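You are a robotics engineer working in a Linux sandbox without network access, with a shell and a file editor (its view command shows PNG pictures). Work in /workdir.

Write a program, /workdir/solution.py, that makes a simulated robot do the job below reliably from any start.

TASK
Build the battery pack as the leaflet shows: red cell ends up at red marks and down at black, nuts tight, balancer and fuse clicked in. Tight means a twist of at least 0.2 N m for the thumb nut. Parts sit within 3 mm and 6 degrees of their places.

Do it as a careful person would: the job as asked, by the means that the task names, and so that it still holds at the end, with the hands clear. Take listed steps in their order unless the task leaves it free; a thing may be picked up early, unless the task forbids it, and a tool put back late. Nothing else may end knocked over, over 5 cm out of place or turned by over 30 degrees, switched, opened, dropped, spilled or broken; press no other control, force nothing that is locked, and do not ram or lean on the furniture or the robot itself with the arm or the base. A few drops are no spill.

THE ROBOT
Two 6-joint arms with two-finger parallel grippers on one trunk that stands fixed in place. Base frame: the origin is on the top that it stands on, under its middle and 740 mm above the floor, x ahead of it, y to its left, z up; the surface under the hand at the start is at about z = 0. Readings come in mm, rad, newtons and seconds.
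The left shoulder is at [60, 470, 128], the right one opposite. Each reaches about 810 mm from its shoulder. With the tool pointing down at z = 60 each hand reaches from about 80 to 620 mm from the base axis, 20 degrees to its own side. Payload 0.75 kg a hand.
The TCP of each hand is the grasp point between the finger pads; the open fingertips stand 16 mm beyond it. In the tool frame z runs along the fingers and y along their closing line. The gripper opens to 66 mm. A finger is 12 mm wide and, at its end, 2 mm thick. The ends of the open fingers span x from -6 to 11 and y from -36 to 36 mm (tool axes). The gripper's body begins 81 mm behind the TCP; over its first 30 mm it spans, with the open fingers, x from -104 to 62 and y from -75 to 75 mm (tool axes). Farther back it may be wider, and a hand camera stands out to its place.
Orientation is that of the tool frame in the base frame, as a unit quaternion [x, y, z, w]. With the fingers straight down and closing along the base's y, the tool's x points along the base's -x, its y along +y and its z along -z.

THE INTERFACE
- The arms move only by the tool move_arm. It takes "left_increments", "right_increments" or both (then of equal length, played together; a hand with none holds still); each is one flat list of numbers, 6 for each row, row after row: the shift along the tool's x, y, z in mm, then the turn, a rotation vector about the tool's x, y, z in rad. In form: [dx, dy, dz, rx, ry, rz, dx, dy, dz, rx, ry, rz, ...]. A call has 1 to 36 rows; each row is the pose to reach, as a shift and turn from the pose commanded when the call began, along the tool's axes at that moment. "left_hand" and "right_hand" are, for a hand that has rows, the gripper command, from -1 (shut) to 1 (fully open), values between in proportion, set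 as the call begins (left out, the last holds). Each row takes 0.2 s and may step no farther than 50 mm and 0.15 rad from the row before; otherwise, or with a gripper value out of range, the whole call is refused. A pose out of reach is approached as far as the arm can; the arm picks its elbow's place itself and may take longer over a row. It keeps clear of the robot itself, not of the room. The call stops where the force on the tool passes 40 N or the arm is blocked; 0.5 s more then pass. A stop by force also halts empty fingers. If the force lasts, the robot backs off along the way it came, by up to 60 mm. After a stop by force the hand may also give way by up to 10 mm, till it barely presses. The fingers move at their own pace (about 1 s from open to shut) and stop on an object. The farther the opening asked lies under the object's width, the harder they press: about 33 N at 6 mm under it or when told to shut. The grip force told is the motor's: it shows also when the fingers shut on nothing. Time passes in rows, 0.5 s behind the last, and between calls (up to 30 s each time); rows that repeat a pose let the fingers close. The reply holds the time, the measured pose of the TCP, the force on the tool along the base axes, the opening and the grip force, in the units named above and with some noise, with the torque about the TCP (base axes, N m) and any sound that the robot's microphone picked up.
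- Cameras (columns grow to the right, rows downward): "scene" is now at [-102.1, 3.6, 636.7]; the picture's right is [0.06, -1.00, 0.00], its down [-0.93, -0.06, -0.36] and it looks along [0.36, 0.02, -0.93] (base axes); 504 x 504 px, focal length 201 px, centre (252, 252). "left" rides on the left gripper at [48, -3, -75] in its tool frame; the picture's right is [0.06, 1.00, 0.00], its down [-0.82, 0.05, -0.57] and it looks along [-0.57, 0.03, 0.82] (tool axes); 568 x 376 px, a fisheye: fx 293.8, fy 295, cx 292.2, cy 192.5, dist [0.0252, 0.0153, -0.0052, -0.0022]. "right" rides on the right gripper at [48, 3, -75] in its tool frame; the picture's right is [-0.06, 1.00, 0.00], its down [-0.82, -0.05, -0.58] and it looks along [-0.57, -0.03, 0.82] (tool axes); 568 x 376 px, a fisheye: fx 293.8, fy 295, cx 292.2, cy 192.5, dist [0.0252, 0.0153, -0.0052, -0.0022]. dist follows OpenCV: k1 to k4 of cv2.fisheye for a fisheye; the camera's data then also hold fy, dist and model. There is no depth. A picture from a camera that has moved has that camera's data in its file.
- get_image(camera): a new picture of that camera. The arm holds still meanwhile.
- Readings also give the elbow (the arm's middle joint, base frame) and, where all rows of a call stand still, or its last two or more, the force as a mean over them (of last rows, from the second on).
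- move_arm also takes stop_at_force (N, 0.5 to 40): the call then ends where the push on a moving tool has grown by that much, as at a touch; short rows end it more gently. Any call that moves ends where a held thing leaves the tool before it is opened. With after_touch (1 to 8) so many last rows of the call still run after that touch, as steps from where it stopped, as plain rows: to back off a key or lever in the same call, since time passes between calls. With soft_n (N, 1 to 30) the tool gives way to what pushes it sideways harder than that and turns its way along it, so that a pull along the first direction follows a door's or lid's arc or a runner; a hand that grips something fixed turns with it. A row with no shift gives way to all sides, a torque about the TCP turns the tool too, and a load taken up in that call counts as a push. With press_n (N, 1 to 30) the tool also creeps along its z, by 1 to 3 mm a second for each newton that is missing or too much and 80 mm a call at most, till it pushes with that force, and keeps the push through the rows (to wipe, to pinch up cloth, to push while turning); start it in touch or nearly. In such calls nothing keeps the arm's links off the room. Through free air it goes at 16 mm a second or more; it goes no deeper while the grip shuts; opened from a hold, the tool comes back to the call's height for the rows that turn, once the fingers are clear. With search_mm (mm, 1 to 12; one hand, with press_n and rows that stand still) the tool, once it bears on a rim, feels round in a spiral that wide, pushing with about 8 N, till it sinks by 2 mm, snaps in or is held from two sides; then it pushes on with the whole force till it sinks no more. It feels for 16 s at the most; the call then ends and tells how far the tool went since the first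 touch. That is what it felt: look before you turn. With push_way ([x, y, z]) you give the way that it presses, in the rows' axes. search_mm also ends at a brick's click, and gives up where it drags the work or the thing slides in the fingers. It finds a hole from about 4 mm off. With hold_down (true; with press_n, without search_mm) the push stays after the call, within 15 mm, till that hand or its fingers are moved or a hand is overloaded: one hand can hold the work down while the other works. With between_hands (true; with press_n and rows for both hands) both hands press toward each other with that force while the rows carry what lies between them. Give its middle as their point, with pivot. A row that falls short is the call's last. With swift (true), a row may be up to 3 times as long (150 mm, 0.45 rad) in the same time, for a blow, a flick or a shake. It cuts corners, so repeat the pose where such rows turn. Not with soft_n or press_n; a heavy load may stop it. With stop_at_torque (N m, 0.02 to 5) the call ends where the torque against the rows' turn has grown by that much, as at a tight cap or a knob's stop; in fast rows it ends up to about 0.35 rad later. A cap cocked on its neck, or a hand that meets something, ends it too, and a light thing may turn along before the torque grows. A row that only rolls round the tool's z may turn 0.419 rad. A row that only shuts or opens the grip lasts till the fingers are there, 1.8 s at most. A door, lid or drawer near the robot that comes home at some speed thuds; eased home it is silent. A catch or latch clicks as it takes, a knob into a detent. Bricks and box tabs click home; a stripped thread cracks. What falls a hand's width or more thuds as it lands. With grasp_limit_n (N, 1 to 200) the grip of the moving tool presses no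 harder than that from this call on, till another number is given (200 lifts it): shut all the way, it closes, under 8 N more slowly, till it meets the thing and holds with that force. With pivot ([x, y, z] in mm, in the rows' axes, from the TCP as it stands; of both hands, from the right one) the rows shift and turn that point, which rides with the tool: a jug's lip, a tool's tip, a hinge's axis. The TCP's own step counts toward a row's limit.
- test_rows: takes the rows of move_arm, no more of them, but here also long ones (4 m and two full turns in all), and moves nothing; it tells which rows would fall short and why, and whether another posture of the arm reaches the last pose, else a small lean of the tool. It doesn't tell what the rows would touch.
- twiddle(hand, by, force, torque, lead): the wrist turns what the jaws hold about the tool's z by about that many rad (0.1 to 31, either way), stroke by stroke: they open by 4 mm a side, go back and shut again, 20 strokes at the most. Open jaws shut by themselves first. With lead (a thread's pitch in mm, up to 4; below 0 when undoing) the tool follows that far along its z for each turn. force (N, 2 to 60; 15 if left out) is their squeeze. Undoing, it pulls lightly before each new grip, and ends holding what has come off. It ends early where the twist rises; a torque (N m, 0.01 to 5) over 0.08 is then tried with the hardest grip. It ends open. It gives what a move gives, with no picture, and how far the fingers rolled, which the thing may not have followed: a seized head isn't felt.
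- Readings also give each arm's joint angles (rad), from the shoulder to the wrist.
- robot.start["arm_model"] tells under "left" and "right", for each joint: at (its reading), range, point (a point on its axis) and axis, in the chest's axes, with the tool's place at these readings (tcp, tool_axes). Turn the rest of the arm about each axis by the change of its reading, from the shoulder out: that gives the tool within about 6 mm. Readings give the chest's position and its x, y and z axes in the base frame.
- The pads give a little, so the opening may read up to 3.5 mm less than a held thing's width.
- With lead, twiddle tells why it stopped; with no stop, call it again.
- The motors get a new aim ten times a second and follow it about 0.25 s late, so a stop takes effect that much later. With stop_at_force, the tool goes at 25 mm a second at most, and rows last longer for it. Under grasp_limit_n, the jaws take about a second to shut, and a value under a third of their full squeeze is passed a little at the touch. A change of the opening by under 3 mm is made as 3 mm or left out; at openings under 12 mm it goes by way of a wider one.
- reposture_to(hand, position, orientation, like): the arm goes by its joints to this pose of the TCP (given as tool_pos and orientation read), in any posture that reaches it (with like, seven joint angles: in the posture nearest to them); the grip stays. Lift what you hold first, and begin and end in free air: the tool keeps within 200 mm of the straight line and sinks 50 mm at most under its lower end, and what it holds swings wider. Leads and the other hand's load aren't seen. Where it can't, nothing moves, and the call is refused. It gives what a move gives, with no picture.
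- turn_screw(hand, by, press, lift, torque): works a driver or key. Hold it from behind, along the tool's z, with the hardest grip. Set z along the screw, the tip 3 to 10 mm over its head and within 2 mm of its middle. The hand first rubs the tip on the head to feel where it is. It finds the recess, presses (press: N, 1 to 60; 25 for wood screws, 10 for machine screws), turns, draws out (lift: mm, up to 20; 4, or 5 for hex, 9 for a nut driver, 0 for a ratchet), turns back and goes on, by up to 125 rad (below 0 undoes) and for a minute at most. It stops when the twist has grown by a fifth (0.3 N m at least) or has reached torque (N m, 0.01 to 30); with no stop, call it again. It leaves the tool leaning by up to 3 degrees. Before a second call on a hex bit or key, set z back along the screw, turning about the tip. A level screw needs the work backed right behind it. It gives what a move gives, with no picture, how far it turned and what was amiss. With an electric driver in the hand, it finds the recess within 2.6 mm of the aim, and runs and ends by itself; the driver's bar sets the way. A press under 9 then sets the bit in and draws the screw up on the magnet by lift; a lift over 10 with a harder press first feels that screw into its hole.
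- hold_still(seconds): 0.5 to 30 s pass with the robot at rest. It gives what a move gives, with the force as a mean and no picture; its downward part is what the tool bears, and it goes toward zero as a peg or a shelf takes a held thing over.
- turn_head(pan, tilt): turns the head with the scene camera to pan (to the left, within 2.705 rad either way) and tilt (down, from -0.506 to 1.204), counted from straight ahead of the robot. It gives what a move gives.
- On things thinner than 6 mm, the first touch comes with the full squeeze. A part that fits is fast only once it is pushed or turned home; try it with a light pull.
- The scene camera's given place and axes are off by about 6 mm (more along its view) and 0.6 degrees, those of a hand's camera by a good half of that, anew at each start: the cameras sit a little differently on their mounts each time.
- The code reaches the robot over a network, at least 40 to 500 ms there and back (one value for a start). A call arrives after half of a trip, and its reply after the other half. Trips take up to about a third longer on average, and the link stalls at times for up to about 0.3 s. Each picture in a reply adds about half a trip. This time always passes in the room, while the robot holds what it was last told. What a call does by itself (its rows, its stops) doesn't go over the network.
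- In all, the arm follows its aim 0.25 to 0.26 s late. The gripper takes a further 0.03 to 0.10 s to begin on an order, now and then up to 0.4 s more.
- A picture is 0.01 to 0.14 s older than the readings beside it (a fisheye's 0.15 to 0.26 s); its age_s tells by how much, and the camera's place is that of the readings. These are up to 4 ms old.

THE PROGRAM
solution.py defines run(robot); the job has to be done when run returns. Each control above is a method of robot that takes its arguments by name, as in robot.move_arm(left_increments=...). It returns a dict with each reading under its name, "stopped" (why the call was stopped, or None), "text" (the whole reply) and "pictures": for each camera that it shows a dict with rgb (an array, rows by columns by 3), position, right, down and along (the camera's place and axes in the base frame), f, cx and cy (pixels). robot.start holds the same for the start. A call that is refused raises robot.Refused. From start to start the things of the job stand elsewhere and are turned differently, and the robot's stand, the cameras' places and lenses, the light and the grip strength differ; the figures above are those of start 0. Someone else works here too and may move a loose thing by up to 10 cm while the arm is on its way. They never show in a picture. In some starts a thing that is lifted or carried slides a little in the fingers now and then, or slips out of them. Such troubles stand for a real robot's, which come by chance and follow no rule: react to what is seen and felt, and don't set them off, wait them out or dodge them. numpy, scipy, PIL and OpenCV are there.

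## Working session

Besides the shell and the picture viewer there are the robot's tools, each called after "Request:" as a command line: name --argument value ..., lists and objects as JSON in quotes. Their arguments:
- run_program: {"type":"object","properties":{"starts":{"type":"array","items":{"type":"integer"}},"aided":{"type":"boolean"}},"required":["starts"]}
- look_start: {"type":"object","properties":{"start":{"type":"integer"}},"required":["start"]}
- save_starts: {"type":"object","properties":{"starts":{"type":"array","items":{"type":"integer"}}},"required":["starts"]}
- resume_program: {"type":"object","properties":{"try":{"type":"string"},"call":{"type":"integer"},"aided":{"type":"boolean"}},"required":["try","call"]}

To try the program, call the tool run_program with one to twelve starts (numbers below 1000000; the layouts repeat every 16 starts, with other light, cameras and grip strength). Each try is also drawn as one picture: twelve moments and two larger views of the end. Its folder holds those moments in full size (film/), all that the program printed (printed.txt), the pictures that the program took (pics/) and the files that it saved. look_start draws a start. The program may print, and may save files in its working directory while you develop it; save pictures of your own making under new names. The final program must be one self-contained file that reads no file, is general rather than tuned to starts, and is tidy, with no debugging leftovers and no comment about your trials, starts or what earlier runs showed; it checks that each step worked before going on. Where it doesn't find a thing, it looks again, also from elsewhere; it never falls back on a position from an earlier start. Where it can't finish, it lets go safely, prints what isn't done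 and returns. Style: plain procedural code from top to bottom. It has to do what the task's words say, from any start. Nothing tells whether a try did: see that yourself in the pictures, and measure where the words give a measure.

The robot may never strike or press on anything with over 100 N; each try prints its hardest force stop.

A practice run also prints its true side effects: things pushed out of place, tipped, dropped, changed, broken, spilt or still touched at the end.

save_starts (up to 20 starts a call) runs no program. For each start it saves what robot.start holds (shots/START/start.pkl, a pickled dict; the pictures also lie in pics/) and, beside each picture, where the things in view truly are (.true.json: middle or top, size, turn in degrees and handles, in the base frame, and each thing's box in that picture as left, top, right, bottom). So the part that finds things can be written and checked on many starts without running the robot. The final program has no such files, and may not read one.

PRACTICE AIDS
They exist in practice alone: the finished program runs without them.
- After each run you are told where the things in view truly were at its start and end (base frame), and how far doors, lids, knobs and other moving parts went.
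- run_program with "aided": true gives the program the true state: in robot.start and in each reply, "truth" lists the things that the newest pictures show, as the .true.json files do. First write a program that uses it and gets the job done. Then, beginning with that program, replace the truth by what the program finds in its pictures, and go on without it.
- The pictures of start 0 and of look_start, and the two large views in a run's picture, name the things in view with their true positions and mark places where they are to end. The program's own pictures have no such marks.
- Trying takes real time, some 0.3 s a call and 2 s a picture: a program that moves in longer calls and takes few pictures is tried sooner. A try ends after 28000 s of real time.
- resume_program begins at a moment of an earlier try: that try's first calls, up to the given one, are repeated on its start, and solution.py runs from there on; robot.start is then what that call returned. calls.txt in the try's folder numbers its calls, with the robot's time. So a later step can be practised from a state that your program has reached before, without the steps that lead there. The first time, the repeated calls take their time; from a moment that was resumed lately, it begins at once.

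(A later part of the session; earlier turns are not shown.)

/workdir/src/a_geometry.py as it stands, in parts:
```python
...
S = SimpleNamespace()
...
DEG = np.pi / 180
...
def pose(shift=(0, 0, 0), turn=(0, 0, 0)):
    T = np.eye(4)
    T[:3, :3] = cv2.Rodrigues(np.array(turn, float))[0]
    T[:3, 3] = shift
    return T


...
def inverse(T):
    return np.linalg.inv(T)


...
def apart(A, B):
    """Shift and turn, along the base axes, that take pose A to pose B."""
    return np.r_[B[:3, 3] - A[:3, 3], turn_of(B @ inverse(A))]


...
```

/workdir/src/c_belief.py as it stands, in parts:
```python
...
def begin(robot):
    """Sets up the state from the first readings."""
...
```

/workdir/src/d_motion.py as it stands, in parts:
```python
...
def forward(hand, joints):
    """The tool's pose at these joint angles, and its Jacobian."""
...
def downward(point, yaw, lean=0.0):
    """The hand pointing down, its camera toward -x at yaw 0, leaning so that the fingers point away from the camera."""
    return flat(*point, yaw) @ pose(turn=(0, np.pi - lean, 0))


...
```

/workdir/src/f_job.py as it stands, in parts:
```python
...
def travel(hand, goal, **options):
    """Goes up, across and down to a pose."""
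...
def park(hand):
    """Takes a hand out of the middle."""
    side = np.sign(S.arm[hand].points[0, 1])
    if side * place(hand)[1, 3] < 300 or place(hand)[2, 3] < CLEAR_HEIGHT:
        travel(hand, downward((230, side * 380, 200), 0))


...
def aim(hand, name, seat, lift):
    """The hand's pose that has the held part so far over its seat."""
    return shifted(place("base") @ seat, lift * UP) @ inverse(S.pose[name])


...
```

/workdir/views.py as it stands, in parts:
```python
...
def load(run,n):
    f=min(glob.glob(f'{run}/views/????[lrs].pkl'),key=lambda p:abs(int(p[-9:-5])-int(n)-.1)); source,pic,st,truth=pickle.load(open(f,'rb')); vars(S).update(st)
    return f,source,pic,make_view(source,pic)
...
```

```bash
cd /workdir && cat src/f_job.py
```

```text
# ---------------------------------------------------------------- getting about

def travel(hand, goal, **options):
    """Goes up, across and down to a pose."""
    load = load_of(hand)
    start, above = (overhead(T, load) for T in (place(hand), goal))
    end = joints_for(hand, above, posture(hand, above))
    path = line(hand, S.joints[hand], start)
    path += path[-1:] + swing(hand, path[-1], end)
    path += path[-1:] + line(hand, end, goal)
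    play(hand, path, **options)


def park(hand):
    """Takes a hand out of the middle."""
    side = np.sign(S.arm[hand].points[0, 1])
    if side * place(hand)[1, 3] < 300 or place(hand)[2, 3] < CLEAR_HEIGHT:
        travel(hand, downward((230, side * 380, 200), 0))


def view_from_above(point, height=300, yaw=0.0):
    """Takes a picture with the nearer hand from over a point, or from as near to that as it reaches."""
    hand = min(HANDS, key=lambda hand: np.linalg.norm(point - S.arm[hand].points[0]) + 200 * bool(load_of(hand)))
    T = downward((0, 0, 0), yaw, -17 * DEG)
    T = shifted(T, np.r_[point[:2], height] - apply(T, S.pose[hand + " camera"][:3, 3]))
    while stretch(hand, T) > 570 or np.hypot(*T[:2, 3]) < 170:
        T = shifted(T, 10 * unit((200, S.arm[hand].points[0, 1], T[2, 3]) - T[:3, 3]))
    if np.linalg.norm((place(other(hand)) - T)[:2, 3]) < 300:
        park(other(hand))
    travel(hand, overhead(T, load_of(hand)), **({} if load_of(hand) else opening(hand, 66)))
    return take_view(hand)


# ---------------------------------------------------------------- finding things

TABLE_SPOTS = grid(flat(160, 0, 0), 216, 480, 12)
LARGE = ("base", "parts tray", "cell tray")


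def rests_of(name, near=0.0):
    """The poses in which a thing stands the way it was laid out, within an eighth of a turn of a yaw."""
    if name == "leaflet":
        return [flat(0, 0, 0, yaw * DEG) @ pose(turn=(0, -60 * DEG, 0)) for yaw in range(-18, 19, 6)]
    return [flat(0, 0, 0, near + yaw * DEG) for yaw in range(-45, 46, 9)]


def see_cells(view):
    """Tells for each cell in the tray which end is up."""
    for cell, hole in zip(CELLS, TRAY_HOLES):
        ways, scores = (flat(*hole, 5), flat(*hole, 75) @ OVER), []
        for T in ways:
            put(cell, T, "cell tray", 0)
            points, colours = patch(view, cell, known())
            scores.append(likeness(view, apply(relative(view["camera"], cell), points)[None], colours)[0])
        put(cell, ways[np.argmax(scores)], "cell tray", doubt(1, 0.3, 1, 1))
    for cell in CELLS:
        see(view, cell)


def view_of(name):
    """A picture from above in which a large thing is seen."""
    for attempt in range(2):
        if attempt or name not in known():
            seek(name)
        view = view_from_above(place(name)[:3, 3], 320, wrap(yaw_of(place(name)), np.pi))
        if see(view, name, least=0.6):
            return view
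    raise Setback(f"the {name} can't be made out", name)


def survey():
    """Finds all things: the large ones from the head, then the small ones from over their trays."""
    for hand in HANDS:
        if not calibrate(hand, S.robot.start["pictures"][hand]):
            park(hand)
            calibrate(hand, S.robot.get_image(camera=hand)["pictures"][hand])
    for cell, hole in zip(CELLS, TRAY_HOLES):
        put(cell, flat(*hole, 5), "cell tray", doubt(1, 0.3, 1, 1))
    view = make_view("scene", S.robot.start["pictures"]["scene"])
    for name in ("bar", "parts tray", "base", "cell tray", "frame"):
        find(view, name, rests_of(name), TABLE_SPOTS)
    find(view, "leaflet", rests_of("leaflet"), grid(flat(380, 0, 0), 100, 260, 15))
    for name, at in HOLDERS.items():
        put(name, flat(*at, 10), "parts tray", doubt(2, 0.5, 1, 1))
    view = view_of("parts tray")
    for name in ("base", "bar", "balancer", "fuse"):
        see(view, name)
    for name in LINKS + NUTS:
        T = place("parts tray")
        if not find(view, name, rests_of(name, yaw_of(T))[2::3], grid(T @ pose((0, 0, 8)), 66, 102, 6), "parts tray"):
            seek(name)
            view = view_of("parts tray")
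    view = view_of("cell tray")
    for name in ("base", "frame"):
        see(view, name)
    see_cells(view)
    for name in THINGS:
        if name not in known() + ["leaflet"]:
            seek(name)
    view_of("base")


def falls_of(name, attitude):
    """The poses in which a part rests on a level top in an attitude, with its middle over the origin."""
    corners = apply(attitude, corners_of(form_of(name)["boxes"]))
    rest = shifted(attitude, -np.r_[(corners.min(0) + corners.max(0))[:2] / 2, corners[:, 2].min()])
    yaws = range(0, 360, 15) if attitude is SIDE else [0] if kind_of(name) in ("cell", "nut") else range(0, 180, 9)
    return [flat(0, 0, 0, yaw * DEG) @ rest for yaw in yaws]


def find_on_tops(view, name, attitudes, near, radius):
    """Looks round a point for a part that rests on any level top."""
    spots, best = grid(flat(*near[:2], 0), radius, radius, 6), 0
    put(name, NOWHERE, None, 0)
    for carrier, top in ((None, 0), ("parts tray", 8), ("base", 8.5), ("cell tray", 24), ("frame", 10), ("bar", 10)):
        there = spots[covers(carrier, spots)] + (place(carrier)[2, 3] + top) * UP if carrier else spots
        for attitude in attitudes:
            best = find(view, name, falls_of(name, attitude), there, carrier, beat=best) or best
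    return name in known()


def lookouts(last):
    """Points to look down at: where a thing was last, and from there on all over the table."""
    points = [point for point in grid(flat(240, 0, 0), 180, 450, 180) if np.linalg.norm(point) > 150]
    return sorted(points + [last[:3, 3] * (1, 1, 0)], key=lambda point: np.linalg.norm((point - last[:3, 3])[:2]))


def look_down_at(point, height):
    """A picture from above, with the large things in it sighted, or found anew if they have been moved."""
    view = view_from_above(point, height)
    for name in LARGE:
        if name in known() and np.linalg.norm((middle_of(name) - point)[:2]) < 220 and not see(view, name):
            find(view, name, rests_of(name, yaw_of(place(name))), grid(place(name), 108, 108, 12), least=0.7)
    return view


def is_at(name, carrier, T):
    """Looks whether a part has a pose on a carrier."""
    point = (place(carrier) @ T)[:3, 3]
    view = look_down_at(point, point[2] + 220)
    put(name, T, carrier, doubt(3, 0.5, 2, 5))
    if not see(view, name, least=0.45 if name in NUTS else 0.55) or np.linalg.norm((S.pose[name] - T)[:3, 3]) > 8:
        put(name, NOWHERE, None, 0)
    return name in known()


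def seek_large(name, last):
    """Looks for a large thing from the head, and then from over the table."""
    rests = rests_of(name, yaw_of(last))
    for hand in HANDS:
        park(hand)
    if find(take_view("scene"), name, rests, TABLE_SPOTS):
        return True
    rests += rests_of(name, yaw_of(last) + np.pi / 2)
    return any(find(look_down_at(point, 340), name, rests, TABLE_SPOTS, least=0.75) for point in lookouts(last))


def seek_small(name, last):
    """Looks for a small part from over the table. One that has been in the fingers may have fallen over.
    What is found counts only if a closer picture shows it too."""
    attitudes = [np.eye(4), OVER, SIDE] if name in S.touched else [np.eye(4) if last[2, 2] > 0 else OVER]
    for point in lookouts(last):
        if find_on_tops(look_down_at(point, 290), name, attitudes, point, 126):
            point = middle_of(name)
            if find_on_tops(look_down_at(point, point[2] + 220), name, attitudes, point, 18):
                return True
    return False


def seek(name):
    """Looks for a thing that isn't where it was thought to be, and first where it has lately been."""
    last, haunts = place(name if name in known() else "parts tray"), S.haunts[name]
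    near = [(carrier, T) for carrier, T in haunts.items()
            if name not in known() or np.linalg.norm((place(carrier) @ T - last)[:2, 3]) < 80]
    S.haunts[name] = {}
    if not (any(is_at(name, *haunt) for haunt in near) or (seek_large if name in LARGE + LONG_PARTS else seek_small)(name, last)):
        S.haunts[name] = haunts
        raise Setback(f"the {name} isn't found")
    if name in LONG_PARTS:
        loosen(name, doubt(0, 5, 2, 0))


# ---------------------------------------------------------------- taking and handing over

def see_pack(view):
    return any([see(view, part) for part in ("base", "frame", "bar") if part == "base" or part in S.built])


def look_at(hand, name):
    """Sights a thing and what it stands on. After setbacks, a poorer sight of it will do."""
    view = take_view(hand)
    if S.carrier[name] == "base":
        see_pack(view)
    elif S.carrier[name]:
        see(view, S.carrier[name])
    return see(view, name, least=(0.38 if name in NUTS else 0.5) - 0.03 * S.setbacks)


def settle_in_fingers(name, side, turn):
    """A held thing may have slid between the pads, or turned about them."""
    A = np.eye(6)
    A[:3, 3:] = np.cross(np.eye(3), S.pose[name][:3, 3] - PAD).T
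    loosen(name, A @ np.diag(np.array([side, 0.1 * side, side, 0.15 * turn * DEG, turn * DEG, 0.15 * turn * DEG]) ** 2) @ A.T)


def shut_on(hand, name, grip):
    """Shuts the fingers; they draw the thing to their middle."""
    gap = S.gap[hand]
    S.touched.add(name)
    set_grip(hand, 0)
    if not grip.width - 4.5 < S.gap[hand] < grip.width + 2:
        set_grip(hand, gap)
        raise Setback(f"the fingers missed the {name}", name)
    T = relative(hand, name)
    nearest = min((inverse(turn @ grip.hand) for turn in alike_turns(name)), key=lambda M: np.linalg.norm(apart(M, T)[3:]))
    step = apart(pose(PAD), T @ inverse(nearest) @ pose(PAD)) * (1, 0, 1, 0, 1, 0)
    put(name, moved(pose(PAD), step) @ pose(-PAD) @ nearest, hand, doubt(0.4, 0.4, 0.4, 0.4))
    settle_in_fingers(name, 1, 2)


def take_up(name, way):
    hand, grip = way.hand, way.grip
    hold = inverse(place(name)) @ way.part @ grip.hand
    depth = span(name, place(name))[1] - apply(way.part @ grip.hand, TIP)[2] + 6
    S.haunts[name][S.carrier[name]] = S.pose[name]
    park(other(hand))
    heights = [depth + 130] * (name in LONG_PARTS) + [depth + 40, depth]
    travel(hand, shifted(place(name) @ hold, heights[0] * UP), **opening(hand, way.gap))
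    for height in heights[1:] + [depth]:
        if not look_at(hand, name):
            raise Setback(f"the {name} isn't where it was", name)
        go(hand, shifted(place(name) @ hold, height * UP), pace=15)
    reach(hand, place(name) @ hold)
    S.haunts[name] = {} if name in LINKS + NUTS else {S.carrier[name]: S.pose[name]}
    shut_on(hand, name, grip)
    go(hand, shifted(place(hand), 25 * UP), pace=8)


def hand_over(name, way):
    giver, taker = other(way.hand), way.hand
    _, offer, take = meeting(giver, name, grip_on(name), way.grip)
    hold = inverse(offer @ S.pose[name]) @ take
    travel(giver, offer)
    settle_in_fingers(name, 2, 4)
    see(take_view(giver), name)
    travel(taker, place(name) @ hold @ pose((0, 0, -70)), **opening(taker, 60))
    try:
        for back in (30, 0, 0):
            if not see(take_view(taker), name, least=0.4) and back:
                raise Setback(f"the {name} isn't seen in the other hand")
            go(taker, place(name) @ hold @ pose((0, 0, -back)), pace=10)
        shut_on(taker, name, way.grip)
        set_grip(giver, 50)
    finally:
        empty = other(S.carrier[name])
        go(empty, place(empty) @ pose((0, 0, -70)), pace=15)
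        park(empty)


def fetch(name, seat):
    """Gets a part into a hand that can put it in its seat, and returns that hand."""
    for _ in range(4):
        ways = plan(name, seat)
        if not ways:
            raise Setback(f"no grip gets the {name} to its place", name)
        if S.carrier[name] not in HANDS:
            take_up(name, ways[0])
        elif len(ways) == 1:
            return ways[0].hand
        else:
            hand_over(name, ways[1])
    raise Setback(f"the {name} doesn't come to hand")


# ---------------------------------------------------------------- placing

# For each kind: the height over its seat at which it first meets the pack, and how well it is lined up before.
ENTRY = {"cell": (18, 1.2), "frame": (43.5, 0.7), "link": (10, 0.6), "bar": (16.5, 0.7), "nut": (1.5, 0.6),
         "balancer": (10, 0.6), "fuse": (10, 0.6)}


def aim(hand, name, seat, lift):
    """The hand's pose that has the held part so far over its seat."""
    return shifted(place("base") @ seat, lift * UP) @ inverse(S.pose[name])


def offsets(name, seat, T=None):
    """Where the lower corners of a part (at a pose) are, from where they belong."""
    corners = corners_of(form_of(name)["boxes"][:1])
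    corners = corners[apply(seat, corners)[:, 2] < apply(seat, corners)[:, 2].mean()]
    return apply(inverse(place("base")) @ (place(name) if T is None else T), corners) - apply(seat, corners)


def line_up(hand, name, seat, lift, within):
    """Sets the joints so that the shoulder alone can lower the part to a height over its seat; the others
    then stay where friction holds them. Returns the joint angles for that height."""
    wanted = joints_for(hand, aim(hand, name, seat, lift), S.joints[hand])
    shoulder = np.eye(6)[1]
    raised = wanted + shoulder * 6 / forward(hand, wanted)[1][2, 1]
    for attempt in range(12):
        play(hand, [raised])
        lowered = np.where(shoulder, wanted, S.joints[hand])
        miss = np.linalg.norm(offsets(name, seat, true_pose(hand, lowered) @ S.pose[name])[:, :2], axis=1).max()
        if miss < within * (1 + 0.1 * attempt):
            break
    return lowered


def lower(hand, name, seat):
    """Lines a part up and lowers it, stage by stage, into its seat or till it stays behind."""
    entry, within = ENTRY[kind_of(name)]
    height = entry - 1
    lowered = line_up(hand, name, seat, height, within)
    for trust in (0, 1, 1):
        if offsets(name, seat)[:, 2].mean() > height + 3.5 * trust:
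            retrust(hand, trust)
            play(hand, list(np.linspace(S.joints[hand], lowered, 4)[1:]), touching=True)
    while height > -2 and offsets(name, seat)[:, 2].mean() < height + 6:
        height = max(height - 10, -2)
        go(hand, aim(hand, name, seat, height), pace=4, touching=True)


def push_home(hand):
    """Feels a module into its slot and pushes it on, ever harder, till it snaps in."""
    if "snap" not in S.heard and feel_down(hand, 16):
        for force in (23, 30):
            if "snap" not in S.heard:
                feel_down(hand, force)


def look_at_work(hand, name, side=0.3, turn=0.5):
    """Sights the pack and the held part in one picture. Tells whether the pack is seen."""
    view = take_view(hand)
    seen = see_pack(view)
    settle_in_fingers(name, side, turn)
    if not see(view, name, least=0.55):
        settle_in_fingers(name, 2, 4)
        see(view, name, least=0.4)
    return seen


def bring_over(hand, name, seat):
    """Brings a held part to just over its seat, by way of a pose from which it doesn't hide the pack."""
    entry = ENTRY[kind_of(name)][0]
    aside = unit(np.cross(UP, place("base")[:3, 3] - S.arm[hand].points[0])) * np.sign(S.arm[hand].points[0, 1])
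    park(other(hand))
    if name in LONG_PARTS:
        travel(hand, shifted(aim(hand, name, seat, entry + 30), 45 * aside))
        look_at_work(hand, name, 2, 4)
        go(hand, aim(hand, name, seat, entry + 25), pace=15)
    else:
        travel(hand, aim(hand, name, seat, entry + 30))
    if not look_at_work(hand, name, 2, 4):
        raise Setback("the pack isn't where it was", "base")
    go(hand, aim(hand, name, seat, entry + 6), pace=10)
    look_at_work(hand, name)


def insert(hand, name, seat):
    """Puts a held part in its seat, and goes on holding it."""
    seat = inverse(place("base")) @ best_turn(hand, name, place("base") @ seat, inverse(S.pose[name]), S.gap[hand] + 6,
                                              turn_price=len(alike_turns(name)) == 2)[1]
    for _ in range(4):
        bring_over(hand, name, seat)
        S.heard, S.haunts[name]["base"] = "", seat
        lower(hand, name, seat)
        if name in HOLDERS:
            push_home(hand)
        look_at_work(hand, name, 1, 3)
        off = offsets(name, seat)
        if "snap" in S.heard if name in HOLDERS else off[:, 2].max() < 5 and abs(off.mean(0)[:2]).max() < 3:
            return seat
        go(hand, shifted(place(hand), (ENTRY[kind_of(name)][0] + 8 - off[:, 2].min()) * UP), pace=8)
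    raise Setback(f"the {name} doesn't go in")


def let_go(hand, name, seat):
    """Opens the fingers, draws them off and looks whether the part has stayed."""
    put(name, seat, "base", doubt(0.5, 1, 0.5, 0.3) if name in LONG_PARTS else doubt(0.8, 1.2, 1.5, 1.5))
    set_grip(hand, S.gap[hand] + 10)
    go(hand, shifted(place(hand), 45 * UP), pace=12)
    if not look_at(hand, name):
        raise Setback(f"the {name} isn't seen in its place", name)


def is_seated(name, seat):
    steps = [apart(seat @ turn, relative("base", name)) for turn in alike_turns(name)]
    step = min(steps, key=lambda step: np.linalg.norm(step[3:]))
    return np.linalg.norm(step[:3]) < 3.5 and np.linalg.norm(step[3:]) < 9 * DEG


def free_spots():
    spots = TABLE_SPOTS[(np.linalg.norm(TABLE_SPOTS, axis=1) > 130) & (TABLE_SPOTS[:, 0] > 20)]
    for name in known():
        if S.carrier[name] not in HANDS:
            spots = spots[~covers(name, spots, 35)]
    return spots


def relay_seat(name):
    """A place to stand a part where both hands reach it: on the bar if that is on, or else on the table."""
    grip = grips_of(name)[0]
    on_bar = [apply(place("base"), (ROW, y, ON_BAR)) for y in range(-60, 61, 20) if "bar" in S.built]
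    for spot in sorted([*on_bar, *free_spots()], key=lambda spot: abs(spot[1]) - 2 * spot[2])[:150]:
        T = flat(*spot, np.pi / 2)
        if all(best_turn(hand, name, T, grip.hand, grip.width + 16)[0] < 4 for hand in HANDS):
            return inverse(place("base")) @ T
    return None


def bring(name, seat):
    """Puts a part in its seat. Returns the hand, which still holds it, and the seat as the part is turned."""
    relay = None if name in HOLDERS or plan(name, seat) else relay_seat(name)
    if relay is not None:
        hand = fetch(name, relay)
        let_go(hand, name, insert(hand, name, relay))
    hand = fetch(name, seat)
    return hand, insert(hand, name, seat)


def build_in(name, seat):
    if not is_seated(name, seat):
        hand, seat = bring(name, seat)
        let_go(hand, name, seat)
    S.built[name] = seat


# ---------------------------------------------------------------- the nuts

PITCH, STROKE, TIGHT = 1.0, 2.8, 0.2
ON_STUD, ON_BAR = 115, 109


def clockwise(hand):
    """The way that the wrist's joint goes to do up a screw."""
    return np.sign(S.arm[hand].axes[5] @ S.arm[hand].tool[:3, 2])


def nut_grip(nut, yaw, lift=0.0):
    return downward(apply(place(nut), (0, 0, NUT_WAIST + PAD[2] + lift)), yaw)


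def set_height(nut, height):
    put(nut, flat(*S.pose[nut][:2, 3], np.clip(height, ON_BAR, ON_STUD)), "base", doubt(0.3, 0.5, 0.2, 0.1))


def seen_height(view, nut):
    """How high a nut stands on its stud, by where the picture shows its dark bore."""
    heights = np.arange(ON_BAR - 3, ON_STUD + 3, 0.25)
    rings = [circle_points(*S.pose[nut][:2, 3], radius, 12.3)[:, :3] + heights[:, None, None] * UP for radius in (4.6, 2.2)]
    outer, inner = (np.log(pick_up(view["image"], to_pixels(view, apply(relative(view["camera"], "base"), ring))) + 5)
                    for ring in rings)
    contrast = outer.mean((1, 2)) - inner.mean((1, 2))
    if contrast.max() < 0.35:
        raise Setback(f"the {nut} isn't on its stud", nut)
    return heights[contrast.argmax()]


def sight_pack(hand):
    view = take_view(hand)
    if not see_pack(view):
        raise Setback("the pack isn't where it was", "base")
    return view


def go_to_nut(nut):
    """Brings the nearer hand, open, round a nut on its stud, and returns that hand."""
    hand = min(HANDS, key=lambda hand: stretch(hand, nut_grip(nut, 0)))
    yaw = bearing(hand, place(nut)[:3, 3])
    park(other(hand))
    travel(hand, nut_grip(nut, yaw, 45), **opening(hand, 42))
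    sight_pack(hand)
    go(hand, nut_grip(nut, yaw, 15), pace=10)
    height = seen_height(sight_pack(hand), nut)
    set_height(nut, np.clip(S.pose[nut][2, 3], height - 2.5, height + 2.5))
    reach(hand, nut_grip(nut, yaw))
    return hand


def leave_nut(hand):
    set_grip(hand, 42)
    go(hand, shifted(place(hand), 45 * UP), pace=12)


def room_to_turn(hand):
    return STROKE - clockwise(hand) * S.aim[hand][5]


def grip_nut(hand, nut, room):
    """Opens the hand, rolls it back if it has less room to turn than that, and grips the nut anew.
    The wrist takes up its friction first, so that whatever twist then grows is the nut's."""
    set_grip(hand, 42)
    if room_to_turn(hand) < room:
        roll(hand, -clockwise(hand) * STROKE)
    reach(hand, nut_grip(nut, yaw_of(place(hand)) + np.pi), within=2.5)
    roll(hand, S.aim[hand][5] + 0.04 * clockwise(hand))
    S.friction[hand].append(S.reply[hand + "_wrist_torque"][2])
    set_grip(hand, 0)


def turn_nut(hand, nut, angle, pace, twist):
    """Turns the gripped nut by an angle, or as far as the wrist goes. Tells whether the twist grew so far."""
    before, stopped = S.joints[hand][5], None
    if 22.5 < S.gap[hand] < 28:
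        stopped = roll(hand, S.aim[hand][5] + clockwise(hand) * min(angle, room_to_turn(hand)), pace, stop_at_torque=twist)
    if not 22.5 < S.gap[hand] < 28:
        leave_nut(hand)
        raise Setback(f"the fingers are off the {nut}")
    set_height(nut, S.pose[nut][2, 3] - abs(S.joints[hand][5] - before) / (2 * np.pi) * PITCH)
    return bool(stopped)


def screw_on(nut, seat):
    """Starts a nut on its stud, under a light push, and runs it down to just over the bar."""
    off = (relative("base", nut) - seat)[:3, 3]
    if S.carrier[nut] not in HANDS and np.linalg.norm(off) < 12:
        put(nut, shifted(seat, min(off[2], 0) * UP), "base", 0)
        hand = go_to_nut(nut)
    else:
        hand, _ = bring(nut, seat)
        go(hand, aim(hand, nut, seat, -6), pace=4, touching=True)
        put(nut, seat, "base", 0)
        turn_nut(hand, nut, 2 * np.pi, 0.3, 0.45)
    for _ in range(12):
        to_go = max(0.1, (S.pose[nut][2, 3] - ON_BAR - 0.4) / PITCH * 2 * np.pi)
        grip_nut(hand, nut, to_go)
        stopped = turn_nut(hand, nut, to_go, 0.4, 0.15)
        if S.pose[nut][2, 3] < ON_BAR + (3 if stopped else 0.5):
            S.built[nut] = S.pose[nut]
            return leave_nut(hand)
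    leave_nut(hand)
    raise Setback(f"the {nut} doesn't run down")


def turn_till_tight(hand, nut):
    """Turns a nut on in short steps till the twist has stopped the wrist twice, or has long been felt.
    A stop goes by the twist's growth in one step, so a step after any strain begins from a new grip."""
    strained, stops, bites = True, 0, 0
    for _ in range(60):
        if strained or room_to_turn(hand) < 0.35:
            grip_nut(hand, nut, 2.0)
            gripped_at = place(hand)[:2, 3]
        stopped = turn_nut(hand, nut, 0.35, 0.07, TIGHT)
        bit = S.reply[hand + "_wrist_torque"][2] - np.mean(S.friction[hand]) > TIGHT
        strained = stopped or bit or np.linalg.norm(place(hand)[:2, 3] - gripped_at) > 2.5
        stops, bites = stops + stopped, bites + bit
        if stops == 2 or bites == 8:
            return True
    return False


def tighten(nut):
    """Does a nut up till it is tight, and then a little more."""
    put(nut, S.built[nut], "base", 0)
    hand = go_to_nut(nut)
    tight = turn_till_tight(hand, nut)
    for _ in range(4 * tight):
        grip_nut(hand, nut, 2.0)
        if turn_nut(hand, nut, 0.35, 0.07, 1.7 * TIGHT):
            break
    leave_nut(hand)
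    if not tight:
        raise Setback(f"the {nut} doesn't come tight")


# ---------------------------------------------------------------- the job

STEPS = ([("cell", flat(ROW, y, 15)) for y in HOLES[::2]] + [("cell", flat(ROW, y, 85) @ OVER) for y in HOLES[1::2]]
         + [("frame", flat(ROW, 0, 72))] + [("link", flat(ROW, y, 85)) for y in PEGS] + [("bar", flat(ROW, 0, 99))]
         + [("nut", flat(ROW, y, ON_STUD)) for y in STUDS] + [("tight nuts", None)]
         + [("balancer", flat(SOCKET_ROW, 55, 14)), ("fuse", flat(SOCKET_ROW, -55, 14))])


def next_part(kind, seat):
    """Of the loose parts of a kind, the nearest one that stands the right way up, if any does."""
    loose = [name for name in THINGS if kind_of(name) == kind and name not in S.built]
    return min(loose, key=lambda name: np.linalg.norm(middle_of(name) - middle_of("base")) - 1000 * place(name)[2, 2] * seat[2, 2])


def free_hands():
    """Opens fingers that have shut on what they don't carry."""
    for hand in HANDS:
        if not load_of(hand) and S.gap[hand] > 5 and S.reply[hand + "_grasp_force"] > 5:
            set_grip(hand, S.gap[hand] + 14)


def persist(action, *arguments):
    """Does something; after a setback, looks for what was lost and goes at it again.
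    Repeated setbacks may come from wrongly judged joints, so those are then judged anew."""
    lost = None
    for S.setbacks in range(8):
        try:
            free_hands()
            for hand in HANDS if S.setbacks in (2, 5) else ():
                forget_offsets(hand)
            if lost and S.carrier[lost] not in HANDS:
                seek(lost)
            return action(*arguments)
        except (Setback, S.robot.Refused) as setback:
            print(f"Setback: {setback}")
            why, lost = str(setback), getattr(setback, "lost", None)
    raise Setback(why)


def do_step(kind, seat):
    if kind == "tight nuts":
        for nut in NUTS:
            persist(tighten, nut)
    else:
        persist(screw_on if kind == "nut" else build_in, next_part(kind, seat), seat)


def clear_hands():
    """Sets down on the table whatever is still held, and takes both hands away."""
    for hand in HANDS:
        name = load_of(hand)
        if name:
            spot = min(free_spots(), key=lambda spot: np.linalg.norm(spot - S.arm[hand].points[0] - (200, 0, 0)))
            T = downward(spot, 0)
            travel(hand, shifted(T, (1 - min(span(name, T @ S.pose[name])[0], -TIP[2])) * UP))
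            carry(name, None)
            set_grip(hand, 66)
        park(hand)


def inspect():
    """Looks the pack over from above, and returns the parts on top that aren't in their places."""
    view = view_of("base")
    return [name for name in ("bar", "balancer", "fuse") if not (see(view, name) and is_seated(name, S.built[name]))]


def run(robot):
    begin(robot)
    steps = list(STEPS)
    try:
        persist(survey)
        while steps:
            do_step(*steps[0])
            steps.pop(0)
        amiss = persist(inspect)
        print("Not seen in place: " + ", ".join(amiss) if amiss else "The pack is built.")
    except Setback as setback:
        print(f"Stopped: {setback}. Not done: " + (", ".join(kind for kind, _ in steps) or "the last look"))
    try:
        persist(clear_hands)
    except Setback as setback:
        print(f"The hands aren't clear: {setback}")
```

```bash
cd /workdir && cat build.py hooks.py dev1.py && ls
```

```text
import sys,glob
parts=sorted(glob.glob('/workdir/src/[a-y]_*.py'))
text=''.join(open(p).read() for p in parts)
for extra in sys.argv[1:]: text+='\n\n'+open(extra).read()
open('/workdir/solution.py','w').write(text)
# ---- development hooks
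import pickle,time,os,sys,traceback,glob
np.set_printoptions(precision=1,suppress=True,linewidth=200)
DEV=SimpleNamespace(calls=0,views=[],log=[],t0=time.time(),truth=None,quiet=False)
def snapshot(): return {k:(dict(v) if isinstance(v,dict) else v.copy() if isinstance(v,np.ndarray) else v) for k,v in vars(S).items() if k not in('robot','reply')}
def mark(tag):
    pickle.dump((DEV.calls,snapshot()),open(f'mark_{tag}.pkl','wb')); print(f'== mark {tag} call {DEV.calls} t={S.reply.get("time_s")} real={time.time()-DEV.t0:.0f}')
def restore(path,robot):
    DEV.calls,st=pickle.load(open(path,'rb')); vars(S).update(st); S.robot=robot; note(robot.start)
def resume(robot):
    """restores the newest mark whose readings match this start; returns its tag"""
    for path in sorted(glob.glob('/workdir/runs/*/mark_*.pkl'),key=os.path.getmtime,reverse=True):
        st=pickle.load(open(path,'rb'))[1]
        if 'read' in st: continue
        S.arm=st['arm']
        if all(np.linalg.norm(forward(h,st['joints'][h])[0][:3,3]-robot.start[h+'_tool_pos'])<2.5 for h in HANDS):
            print('resumed',path); restore(path,robot); return path.split('mark_')[1][:-4]
    raise RuntimeError('no mark '+str([robot.start[h+'_tool_pos'] for h in HANDS])+str(len(glob.glob('/workdir/runs/*/mark_*.pkl'))))
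def six(d): return np.r_[d[:3],d[3:]/DEG]
class Spy:
    def __init__(s,r): s.r=r; s.start=r.start; s.Refused=r.Refused
    def __getattr__(s,n):
        f=getattr(s.r,n)
        def g(**k):
            if time.time()-DEV.t0>4200: raise TimeoutError('dev limit')
            out=f(**k); DEV.calls+=1
            if out.get('truth'): DEV.truth=out['truth']
            if n!='get_image':
                h='left' if 'left_increments' in k or k.get('hand')=='left' else 'right'
                opts={a:b for a,b in k.items() if not a.endswith('increments')}
                extra=[l for l in out['text'].split('\n') if not l.startswith(('left','right','time','chest','head'))]
                DEV.log.append((DEV.calls,n,k,{a:b for a,b in out.items() if a!='pictures'}))
                print(f"   [{DEV.calls}] {n[:4]} {h[0]} r{len(k.get(h+'_increments',[]))//6} {opts or ''} t={out['time_s']} p={out[h+'_tool_pos']} F={out[h+'_contact_force']} gap={out[h+'_finger_gap']} {out['stopped'] or ''} {' '.join(extra)[:300]}")
            return out
        return g
_make_view=make_view
def make_view(source,picture):
    v=_make_view(source,picture); v['n']=DEV.calls
    os.makedirs('views',exist_ok=True); v['file']=f'views/{DEV.calls:04d}{source[0]}.pkl'
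    pickle.dump((source,picture,snapshot(),DEV.truth),open(v['file'],'wb'))
    return v
_see=see;_fit=fit
def fit(view,name,search=True):
    r=_fit(view,name,search); DEV.share=r[0]; return r
def see(view,name,*a,**k):
    if not view.get('said'): view['said']=1; h=view['camera'][:-7]; h in HANDS and print(f"   <{view['n']}> {h} offsets",S.pose[h]/DEG)
    before=relative(view['camera'],name); t=time.time(); r=_see(view,name,*a,**k)
    d=apart(np.eye(4),inverse(before)@relative(view['camera'],name))
    if DEV.share is not None: print(f"   <{view['n']}> {name}: {DEV.share:.2f} {'' if r else 'NOT SEEN'} step {six(d)} ({time.time()-t:.1f}s)")
    else: print(f"   <{view['n']}> {name}: out of sight")
    pickle.dump((dict(S.pose),dict(S.carrier)),open(view['file']+'.after','wb'))
    return r
def guarded(body):
    def run(robot):
        try: body(Spy(robot))
        except Exception: traceback.print_exc(file=sys.stdout)
        finally:
            pickle.dump(DEV.log,open('calls.pkl','wb')); print(' '*1900); print('real',round(time.time()-DEV.t0),'calls',DEV.calls)
    return run
def tell(kinds):
    out=[]
    for t in DEV.truth or []:
        if t.get('name') in kinds: out.append(f"{t['name'].split()[-1]} {t['centre']} {t['foot_top_z']} {t['yaw']} {t['tilt']}")
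    if out: print('  TRUE','; '.join(out).replace('.0',''))
_do_step=do_step
def do_step(kind,seat):
    DEV.step=getattr(DEV,'step',-1)+1
    print('---',DEV.step,kind); _do_step(kind,seat); mark(DEV.step)
    if kind in('nut','tight nuts','balancer','fuse'): tell(('thumb nut','pack base','clamp bar','balancer module','fuse'))
_turn_nut=turn_nut
def turn_nut(hand,nut,angle,pace,twist):
    if pace<0.1: tell(('thumb nut','pack base'))
    r=_turn_nut(hand,nut,angle,pace,twist)
    print(f"TURN {nut} lim {twist:.2f} stop {r} twist {S.reply[hand+'_wrist_torque'][2]-np.mean(S.friction[hand] or [0]):.2f} count {S.pose[nut][2,3]:.2f}"); return r
_seen_height=seen_height
def seen_height(view,nut):
    h=_seen_height(view,nut); print(f'HEIGHT {h} {S.pose[nut][2,3]:.1f}'); return h
_find=find
def find(view,name,*a,**k):
    t=time.time(); r=_find(view,name,*a,**k); print(f"   <{view['n']}> FIND {name} {r} {place(name)[:3,3]} ({time.time()-t:.1f}s)"); return r
_run=run
def body(robot):
    if robot.start['time_s']==0: return _run(robot)
    global begin,survey,STEPS
    DEV.step=int(resume(robot)); begin=lambda r:None; survey=lambda:None; STEPS=STEPS[DEV.step+1:]
    _run(robot)
run=guarded(body)
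__pycache__
an1.py
an10.py
an11.py
an2.py
an3.py
an4.py
an5.py
an6.py
an7.py
an8.py
an9.pkl
an9.py
ba0.py
brief.sh
build.py
cal.py
cal2.py
cal3.pkl
cal3.py
cal3b.py
cal4.pkl
cal4.py
cal5.pkl
cal5.py
dev.py
dev1.py
exp1.py
exp2.py
exp3.py
exp4.py
exp5.py
exp6.py
exp7.py
exp8.py
exp9.py
fing.py
fing2.py
gs.py
hooks.py
kin.py
lf.py
lf2.py
lib.py
mock.py
mont.py
mq.sh
mv.py
pics
rect.py
runs
sh.sh
short.py
shots
show.py
solution.py
src
src_old1
src_old2
src_old3
src_old4
src_old5
src_old6
src_old7
st.py
start0
t1.py
t10.py
t11.py
t12.py
t13.py
t13b.py
t14.py
t15.py
t16.py
t17.py
t18.py
t19.py
t2.py
t20.py
t21.py
t22.py
t23.py
t24.py
t25.py
t26.py
t3.py
t4.py
t5.py
t6.py
t7.py
t8.py
t9.py
tv.py
v
views.py
z.py
```

```bash
cd /workdir && ls runs/028_start28 | head -20; grep -a -m5 "robot's body" -r runs/028_start28 runs/028_start30 --include=*.txt | cut -c1-700
```

```text
calls.pkl
calls.txt
film
film.png
mark_0.pkl
mark_1.pkl
mark_2.pkl
mark_3.pkl
mark_4.pkl
mark_5.pkl
mark_6.pkl
mark_7.pkl
mark_8.pkl
pics
printed.txt
solution.py
views
```

```bash
cd /workdir && cat > t27.py <<'E'
import pickle,sys,collections,re
for run in sys.argv[1:]:
    log=pickle.load(open(f'runs/{run}/calls.pkl','rb'))
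    n=0
    for c,name,k,out in log:
        ex=[l for l in out['text'].split('\n') if 'short' in l or 'body' in l or 'reach' in l]
        if ex:
            n+=1
            if n<6: print(run,c,ex[0][:600], [k for k in out.keys() if not k.startswith(('left','right'))])
    print(run,n,'of',len(log))
E
python3 t27.py 028_start28 028_start30 028_start29 028_start31 028_start32 028_start33 028_start34 028_start35 028_start36 028_start37 028_start38 028_start39
```

```text
028_start28 263 right hand out of reach, approached as far as the arm can: row 2 (row 2: the arm would meet the robot's body; short by 5.0 mm and 0.0 rad) ['stopped', 'text', 'time_s', 'chest position', 'chest axes', 'head pan, tilt', 'truth']
028_start28 265 right hand out of reach, approached as far as the arm can: row 1 (row 1: the arm would meet the robot's body; short by 7.0 mm and 0.0 rad) ['stopped', 'text', 'time_s', 'chest position', 'chest axes', 'head pan, tilt', 'truth']
028_start28 266 right hand out of reach, approached as far as the arm can: row 3 (row 3: the arm would meet the robot's body; short by 7.0 mm and 0.0 rad) ['stopped', 'text', 'time_s', 'chest position', 'chest axes', 'head pan, tilt', 'truth']
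028_start28 267 right hand out of reach, approached as far as the arm can: row 1 (row 1: the arm would meet the robot's body; short by 5.0 mm and 0.0 rad) ['stopped', 'text', 'time_s', 'chest position', 'chest axes', 'head pan, tilt', 'truth']
028_start28 268 right hand out of reach, approached as far as the arm can: row 1 (row 1: the arm would meet the robot's body; short by 5.0 mm and 0.0 rad) ['stopped', 'text', 'time_s', 'chest position', 'chest axes', 'head pan, tilt', 'truth']
028_start28 5 of 230
028_start30 261 right hand out of reach, approached as far as the arm can: row 3 (row 3: the arm would meet the robot's body; short by 10.0 mm and 0.0 rad) ['stopped', 'text', 'time_s', 'chest position', 'chest axes', 'head pan, tilt', 'truth']
028_start30 263 right hand out of reach, approached as far as the arm can: row 1 (row 1: the arm would meet the robot's body; short by 9.0 mm and 0.017 rad) ['stopped', 'text', 'time_s', 'chest position', 'chest axes', 'head pan, tilt', 'truth']
028_start30 264 right hand out of reach, approached as far as the arm can: row 2 (row 2: the arm would meet the robot's body; short by 3.0 mm and 0.0 rad) ['stopped', 'text', 'time_s', 'chest position', 'chest axes', 'head pan, tilt', 'truth']
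028_start30 265 right hand out of reach, approached as far as the arm can: row 1 (row 1: the arm would meet the robot's body; short by 5.0 mm and 0.0 rad) ['stopped', 'text', 'time_s', 'chest position', 'chest axes', 'head pan, tilt', 'truth']
028_start30 266 right hand out of reach, approached as far as the arm can: row 1 (row 1: the arm would meet the robot's body; short by 5.0 mm and 0.0 rad) ['stopped', 'text', 'time_s', 'chest position', 'chest axes', 'head pan, tilt', 'truth']
028_start30 11 of 236
028_start29 0 of 544
028_start31 0 of 566
028_start32 0 of 548
028_start33 0 of 479
028_start34 0 of 494
028_start35 0 of 437
028_start36 0 of 460
028_start37 0 of 506
028_start38 0 of 492
028_start39 0 of 366
```

```bash
cd /workdir && cat > exp10.py <<'E'
import re,pickle
def run(robot):
    begin(robot); hand='right'; res=[]
    park('left')
    for centre,dirs,home in (((60,-470),(0,50),(260,-380)),((0,0),(-50,),(230,-200))):
        for yaw in (-120,-90,-45,0,45,90,135):
            travel(hand,downward((*home,200),yaw*DEG))
            A=forward(hand,S.aim[hand])[0]
            for d in dirs:
                for r in (200,175,150,125,100):
                    p=np.array(centre)+r*np.array([np.cos(d*DEG),np.sin(d*DEG)])
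                    rows=[apart(np.eye(4),inverse(A)@downward((*p,z),yaw*DEG)) for z in (220,15)]
                    try: out=robot.test_rows(right_increments=np.round(rows,4).ravel().tolist())
                    except robot.Refused as e: print('refused',e); continue
                    t=out['text']; res.append((centre,d,r,yaw,t))
                    print(centre,d,r,yaw,'|',' '.join(re.findall(r'row \d[^;)]*;[^)]*',t))[:150] if len(res)>2 else t[:700])
    pickle.dump(res,open('res.pkl','wb'))
    print(' '*1900)
E
python3 build.py exp10.py
```

```text
(no output)
```

Request:
run_program --starts '[0]'

```text
start 0: the program ran to its end; ended at 82 s after 121 calls; force stops 0; side effects: none; picture: runs/029_start0/film.png
truly, at the start (base frame, mm): pack base middle [205.0, 45.0, 58.0], turned -88.0 degrees; round cell middle [270.0, 328.0, 40.0], turned -113.0 degrees; round cell middle [238.0, 397.0, 40.0], turned -63.0 degrees; round cell middle [198.0, 301.0, 40.0], turned -13.0 degrees; round cell middle [250.0, 280.0, 40.0], turned 37.0 degrees; round cell middle [218.0, 349.0, 40.0], turned 87.0 degrees; round cell middle [290.0, 376.0, 40.0], turned 137.0 degrees; cell frame middle [45.0, 190.0, 12.0], turned -73.0 degrees; clamp bar middle [41.0, -235.0, 5.0], turned -83.0 degrees; cell link middle [148.0, -177.0, 15.0], turned -93.0 degrees; cell link middle [149.0, -249.0, 15.0], turned -89.0 degrees; cell link middle [149.0, -321.0, 15.0], turned -85.0 degrees; thumb nut middle [239.0, -293.0, 15.0], turned -90.0 degrees; thumb nut middle [204.0, -338.0, 15.0], turned -90.0 degrees; balancer module middle [228.0, -173.0, 30.0], turned -90.0 degrees; fuse middle [229.0, -236.0, 26.0], turned -90.0 degrees
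truly, at the end (base frame, mm): pack base middle [205.0, 45.0, 58.0], turned -88.0 degrees; round cell middle [270.0, 328.0, 40.0], turned -113.0 degrees; round cell middle [238.0, 397.0, 40.0], turned -63.0 degrees; round cell middle [198.0, 301.0, 40.0], turned -13.0 degrees; round cell middle [250.0, 280.0, 40.0], turned 37.0 degrees; round cell middle [218.0, 349.0, 40.0], turned 87.0 degrees; round cell middle [290.0, 376.0, 40.0], turned 137.0 degrees; cell frame middle [45.0, 190.0, 12.0], turned -73.0 degrees; clamp bar middle [41.0, -235.0, 5.0], turned -83.0 degrees; cell link middle [148.0, -177.0, 15.0], turned -93.0 degrees; cell link middle [149.0, -249.0, 15.0], turned -89.0 degrees; cell link middle [149.0, -321.0, 15.0], turned -85.0 degrees; thumb nut middle [239.0, -293.0, 15.0], turned -90.0 degrees; thumb nut middle [204.0, -338.0, 15.0], turned -90.0 degrees; balancer module middle [228.0, -173.0, 30.0], turned -90.0 degrees; fuse middle [229.0, -236.0, 26.0], turned -90.0 degrees
body; short by 14.0 mm and 0.0 rad; no clear posture reaches the last pose from here; it does with the to
(0, 0) -50 200 90 | 
(0, 0) -50 175 90 | 
(0, 0) -50 150 90 | 
(0, 0) -50 125 90 | 
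(0, 0) -50 100 90 | 
(0, 0) -50 200 135 | 
(0, 0) -50 175 135 | 
(0, 0) -50 150 135 | 
(0, 0) -50 125 135 | row 2 (row 2: the arm would meet the robot's body; short by 4.0 mm and 0.0 rad; another posture of the arm reaches the last pose
(0, 0) -50 100 135 | row 2 (row 2: the arm would meet the robot's body; short by 91.0 mm and 0.0 rad; no clear posture reaches the last pose from here; it does with the to
```

```bash
cd /workdir && python3 - <<'E'
import pickle,re,collections
res=pickle.load(open('runs/029_start0/res.pkl','rb'))
tab=collections.defaultdict(list)
for c,d,r,yaw,t in res:
    m=re.findall(r"row (\d): ([^;]*); short by ([\d.]+)",t)
    tab[(c,d,yaw)].append(' '.join(f"{a}:{b[-5:]}:{15+float(s):.0f}" for a,b,s in m) or '-')
for k in sorted(tab): print(k,[f'{x:14s}' for x in tab[k]])
print(res[0][-1][:500])
E
```

```text
((0, 0), -50, -120) ['1:lder):128   ', '1:lder):151   ', '1:lder):174   ', '1:lder):198   ', '1:lder):221   ']
((0, 0), -50, -90) ['-             ', '-             ', '-             ', '1:lder):24    ', '1:lder):43    ']
((0, 0), -50, -45) ['-             ', '-             ', '-             ', '-             ', '-             ']
((0, 0), -50, 0) ['-             ', '-             ', '-             ', '-             ', '-             ']
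((0, 0), -50, 45) ['-             ', '-             ', '-             ', '-             ', '2: body:29    ']
((0, 0), -50, 90) ['-             ', '-             ', '-             ', '-             ', '-             ']
((0, 0), -50, 135) ['-             ', '-             ', '-             ', '2: body:19    ', '2: body:106   ']
((60, -470), 0, -120) ['-             ', '-             ', '2: body:73    ', '2: body:103   ', '2: body:106   ']
((60, -470), 0, -90) ['-             ', '-             ', '2: body:78    ', '2: body:103   ', '2: body:109   ']
((60, -470), 0, -45) ['-             ', '-             ', '2: body:74    ', '2: body:105   ', '2: body:105   ']
((60, -470), 0, 0) ['-             ', '-             ', '-             ', '2: body:48    ', '2: body:103   ']
((60, -470), 0, 45) ['-             ', '-             ', '2: body:69    ', '2: body:102   ', '2: body:105   ']
((60, -470), 0, 90) ['-             ', '-             ', '2: body:76    ', '2: body:102   ', '2: body:105   ']
((60, -470), 0, 135) ['-             ', '-             ', '2: body:73    ', '2: body:103   ', '2: body:103   ']
((60, -470), 50, -120) ['-             ', '-             ', '2: body:23    ', '2: body:69    ', '2: body:102   ']
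((60, -470), 50, -90) ['-             ', '-             ', '2: body:52    ', '2: body:101   ', '2: body:106   ']
((60, -470), 50, -45) ['-             ', '2: body:27    ', '2: body:94    ', '2: body:102   ', '2: body:112   ']
((60, -470), 50, 0) ['-             ', '-             ', '2: body:85    ', '2: body:101   ', '2: body:103   ']
((60, -470), 50, 45) ['-             ', '-             ', '-             ', '2: body:79    ', '2: body:102   ']
((60, -470), 50, 90) ['-             ', '-             ', '2: body:47    ', '2: body:99    ', '2: body:106   ']
((60, -470), 50, 135) ['-             ', '-             ', '2: body:98    ', '2: body:101   ', '2: body:111   ']
every row is in reach
```

```bash
cd /workdir && cat > t28.py <<'E'
import sys,glob,pickle,numpy as np,os
from scipy.spatial.transform import Rotation as R
np.set_printoptions(precision=1,suppress=True,linewidth=200)
PAD=np.array([2.2,0,11])
for run in sorted(glob.glob(f'runs/{sys.argv[1]}_*')):
    for f in sorted(glob.glob(run+'/views/*.pkl')):
        if not os.path.exists(f+'.after'): continue
        src,pic,st,truth=pickle.load(open(f,'rb')); pose,car=pickle.load(open(f+'.after','rb'))
        for n,c in st['carrier'].items():
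            if c in('left','right') and 'camera' not in n and car[n]==c:
                D=pose[n]@np.linalg.inv(st['pose'][n]); sh=D[:3,:3]@PAD+D[:3,3]-PAD; rv=np.degrees(R.from_matrix(D[:3,:3]).as_rotvec())
                if np.linalg.norm(sh)>2 or np.linalg.norm(rv)>3: print(run[5:],os.path.basename(f)[:5],n,'gap',st['gap'][c],'shift',sh,'turn',rv)
E
export OMP_NUM_THREADS=1; python3 t28.py 028
```

```text
028_start29 0144r cell 6 gap 20.0 shift [ 1.3 -0.  -2.7] turn [ 0.7 -1.1  0. ]
028_start29 0606r balancer gap 12.9 shift [-0.1 -0.  -1.9] turn [ 0.3  6.7 -0.1]
028_start29 0621r balancer gap 12.9 shift [ 0.1 -0.  -0.8] turn [-0.2  5.2 -0.5]
028_start29 0624r balancer gap 13.0 shift [-0.7 -0.1  1.1] turn [  0.1 -14.9  -0.6]
028_start29 0632r balancer gap 12.9 shift [ 0.3 -0.1 -0. ] turn [0.1 3.5 0.8]
028_start29 0645r fuse gap 10.9 shift [-0.6 -0.1  0.9] turn [ 0.1  3.1 -0. ]
028_start29 0657r fuse gap 10.9 shift [ 1.5  0.2 -2.9] turn [ 0.   2.1 -0.3]
028_start31 0097l cell 4 gap 20.1 shift [ 1.5 -0.2 -0.3] turn [0.1 6.6 0. ]
028_start31 0106l cell 4 gap 20.1 shift [ 1.9  0.  14.2] turn [ 0.7  3.6 -0.3]
028_start31 0308r bar gap 31.6 shift [-0.9 -0.1  3.1] turn [-0.2 -0.3 -0.1]
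028_start31 0601r balancer gap 42.8 shift [ 0.5 -0.   0.4] turn [-0.4  3.   0.4]
028_start31 0611r balancer gap 42.8 shift [-0.6  0.  -0.5] turn [0.1 4.1 0. ]
028_start31 0624r fuse gap 27.9 shift [-0.5 -0.2  1.6] turn [-0.1  7.   0.1]
028_start31 0666r fuse gap 27.9 shift [-0.1 -0.   3.5] turn [-0.1  0.5 -0. ]
028_start31 0688r fuse gap 27.9 shift [ 0.5 -0.  -2.4] turn [0.1 7.4 0.5]
028_start32 0618r balancer gap 12.9 shift [-0.2 -0.1  0.3] turn [ 0.6 -3.5 -0.6]
028_start32 0645r fuse gap 10.8 shift [0.1 0.  2. ] turn [-0.   3.6 -0.1]
028_start32 0656r fuse gap 10.8 shift [ 1.   0.2 -1.1] turn [0.4 3.2 0.5]
028_start33 0577r fuse gap 11.0 shift [ 1.1  0.3 -2.9] turn [ 0.2 -0.9  0.5]
028_start34 0570r balancer gap 12.9 shift [ 1.2 -0.   4.2] turn [-0.   2.   0.1]
028_start34 0583r balancer gap 12.9 shift [ 0.5  0.  -0.5] turn [-0.3  3.6  0.1]
028_start36 0137r cell 6 gap 20.0 shift [-1.8 -0.1  3.7] turn [ 0.3  1.6 -0. ]
028_start36 0545r balancer gap 12.7 shift [ 0.7  0.  -1. ] turn [ 0.3  3.1 -0.4]
028_start36 0558r fuse gap 10.9 shift [-1.4  0.2  2.3] turn [-0.   4.4 -0.8]
028_start37 0606r fuse gap 10.9 shift [-0.4 -0.1  2.3] turn [-0.4 -1.2  0. ]
028_start37 0608r fuse gap 10.9 shift [ 0.9  0.  -2.8] turn [-0.1 -0.4  0.6]
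028_start38 0559r balancer gap 12.8 shift [ 1.  -0.   0.1] turn [-0.1  6.1 -0.1]
```

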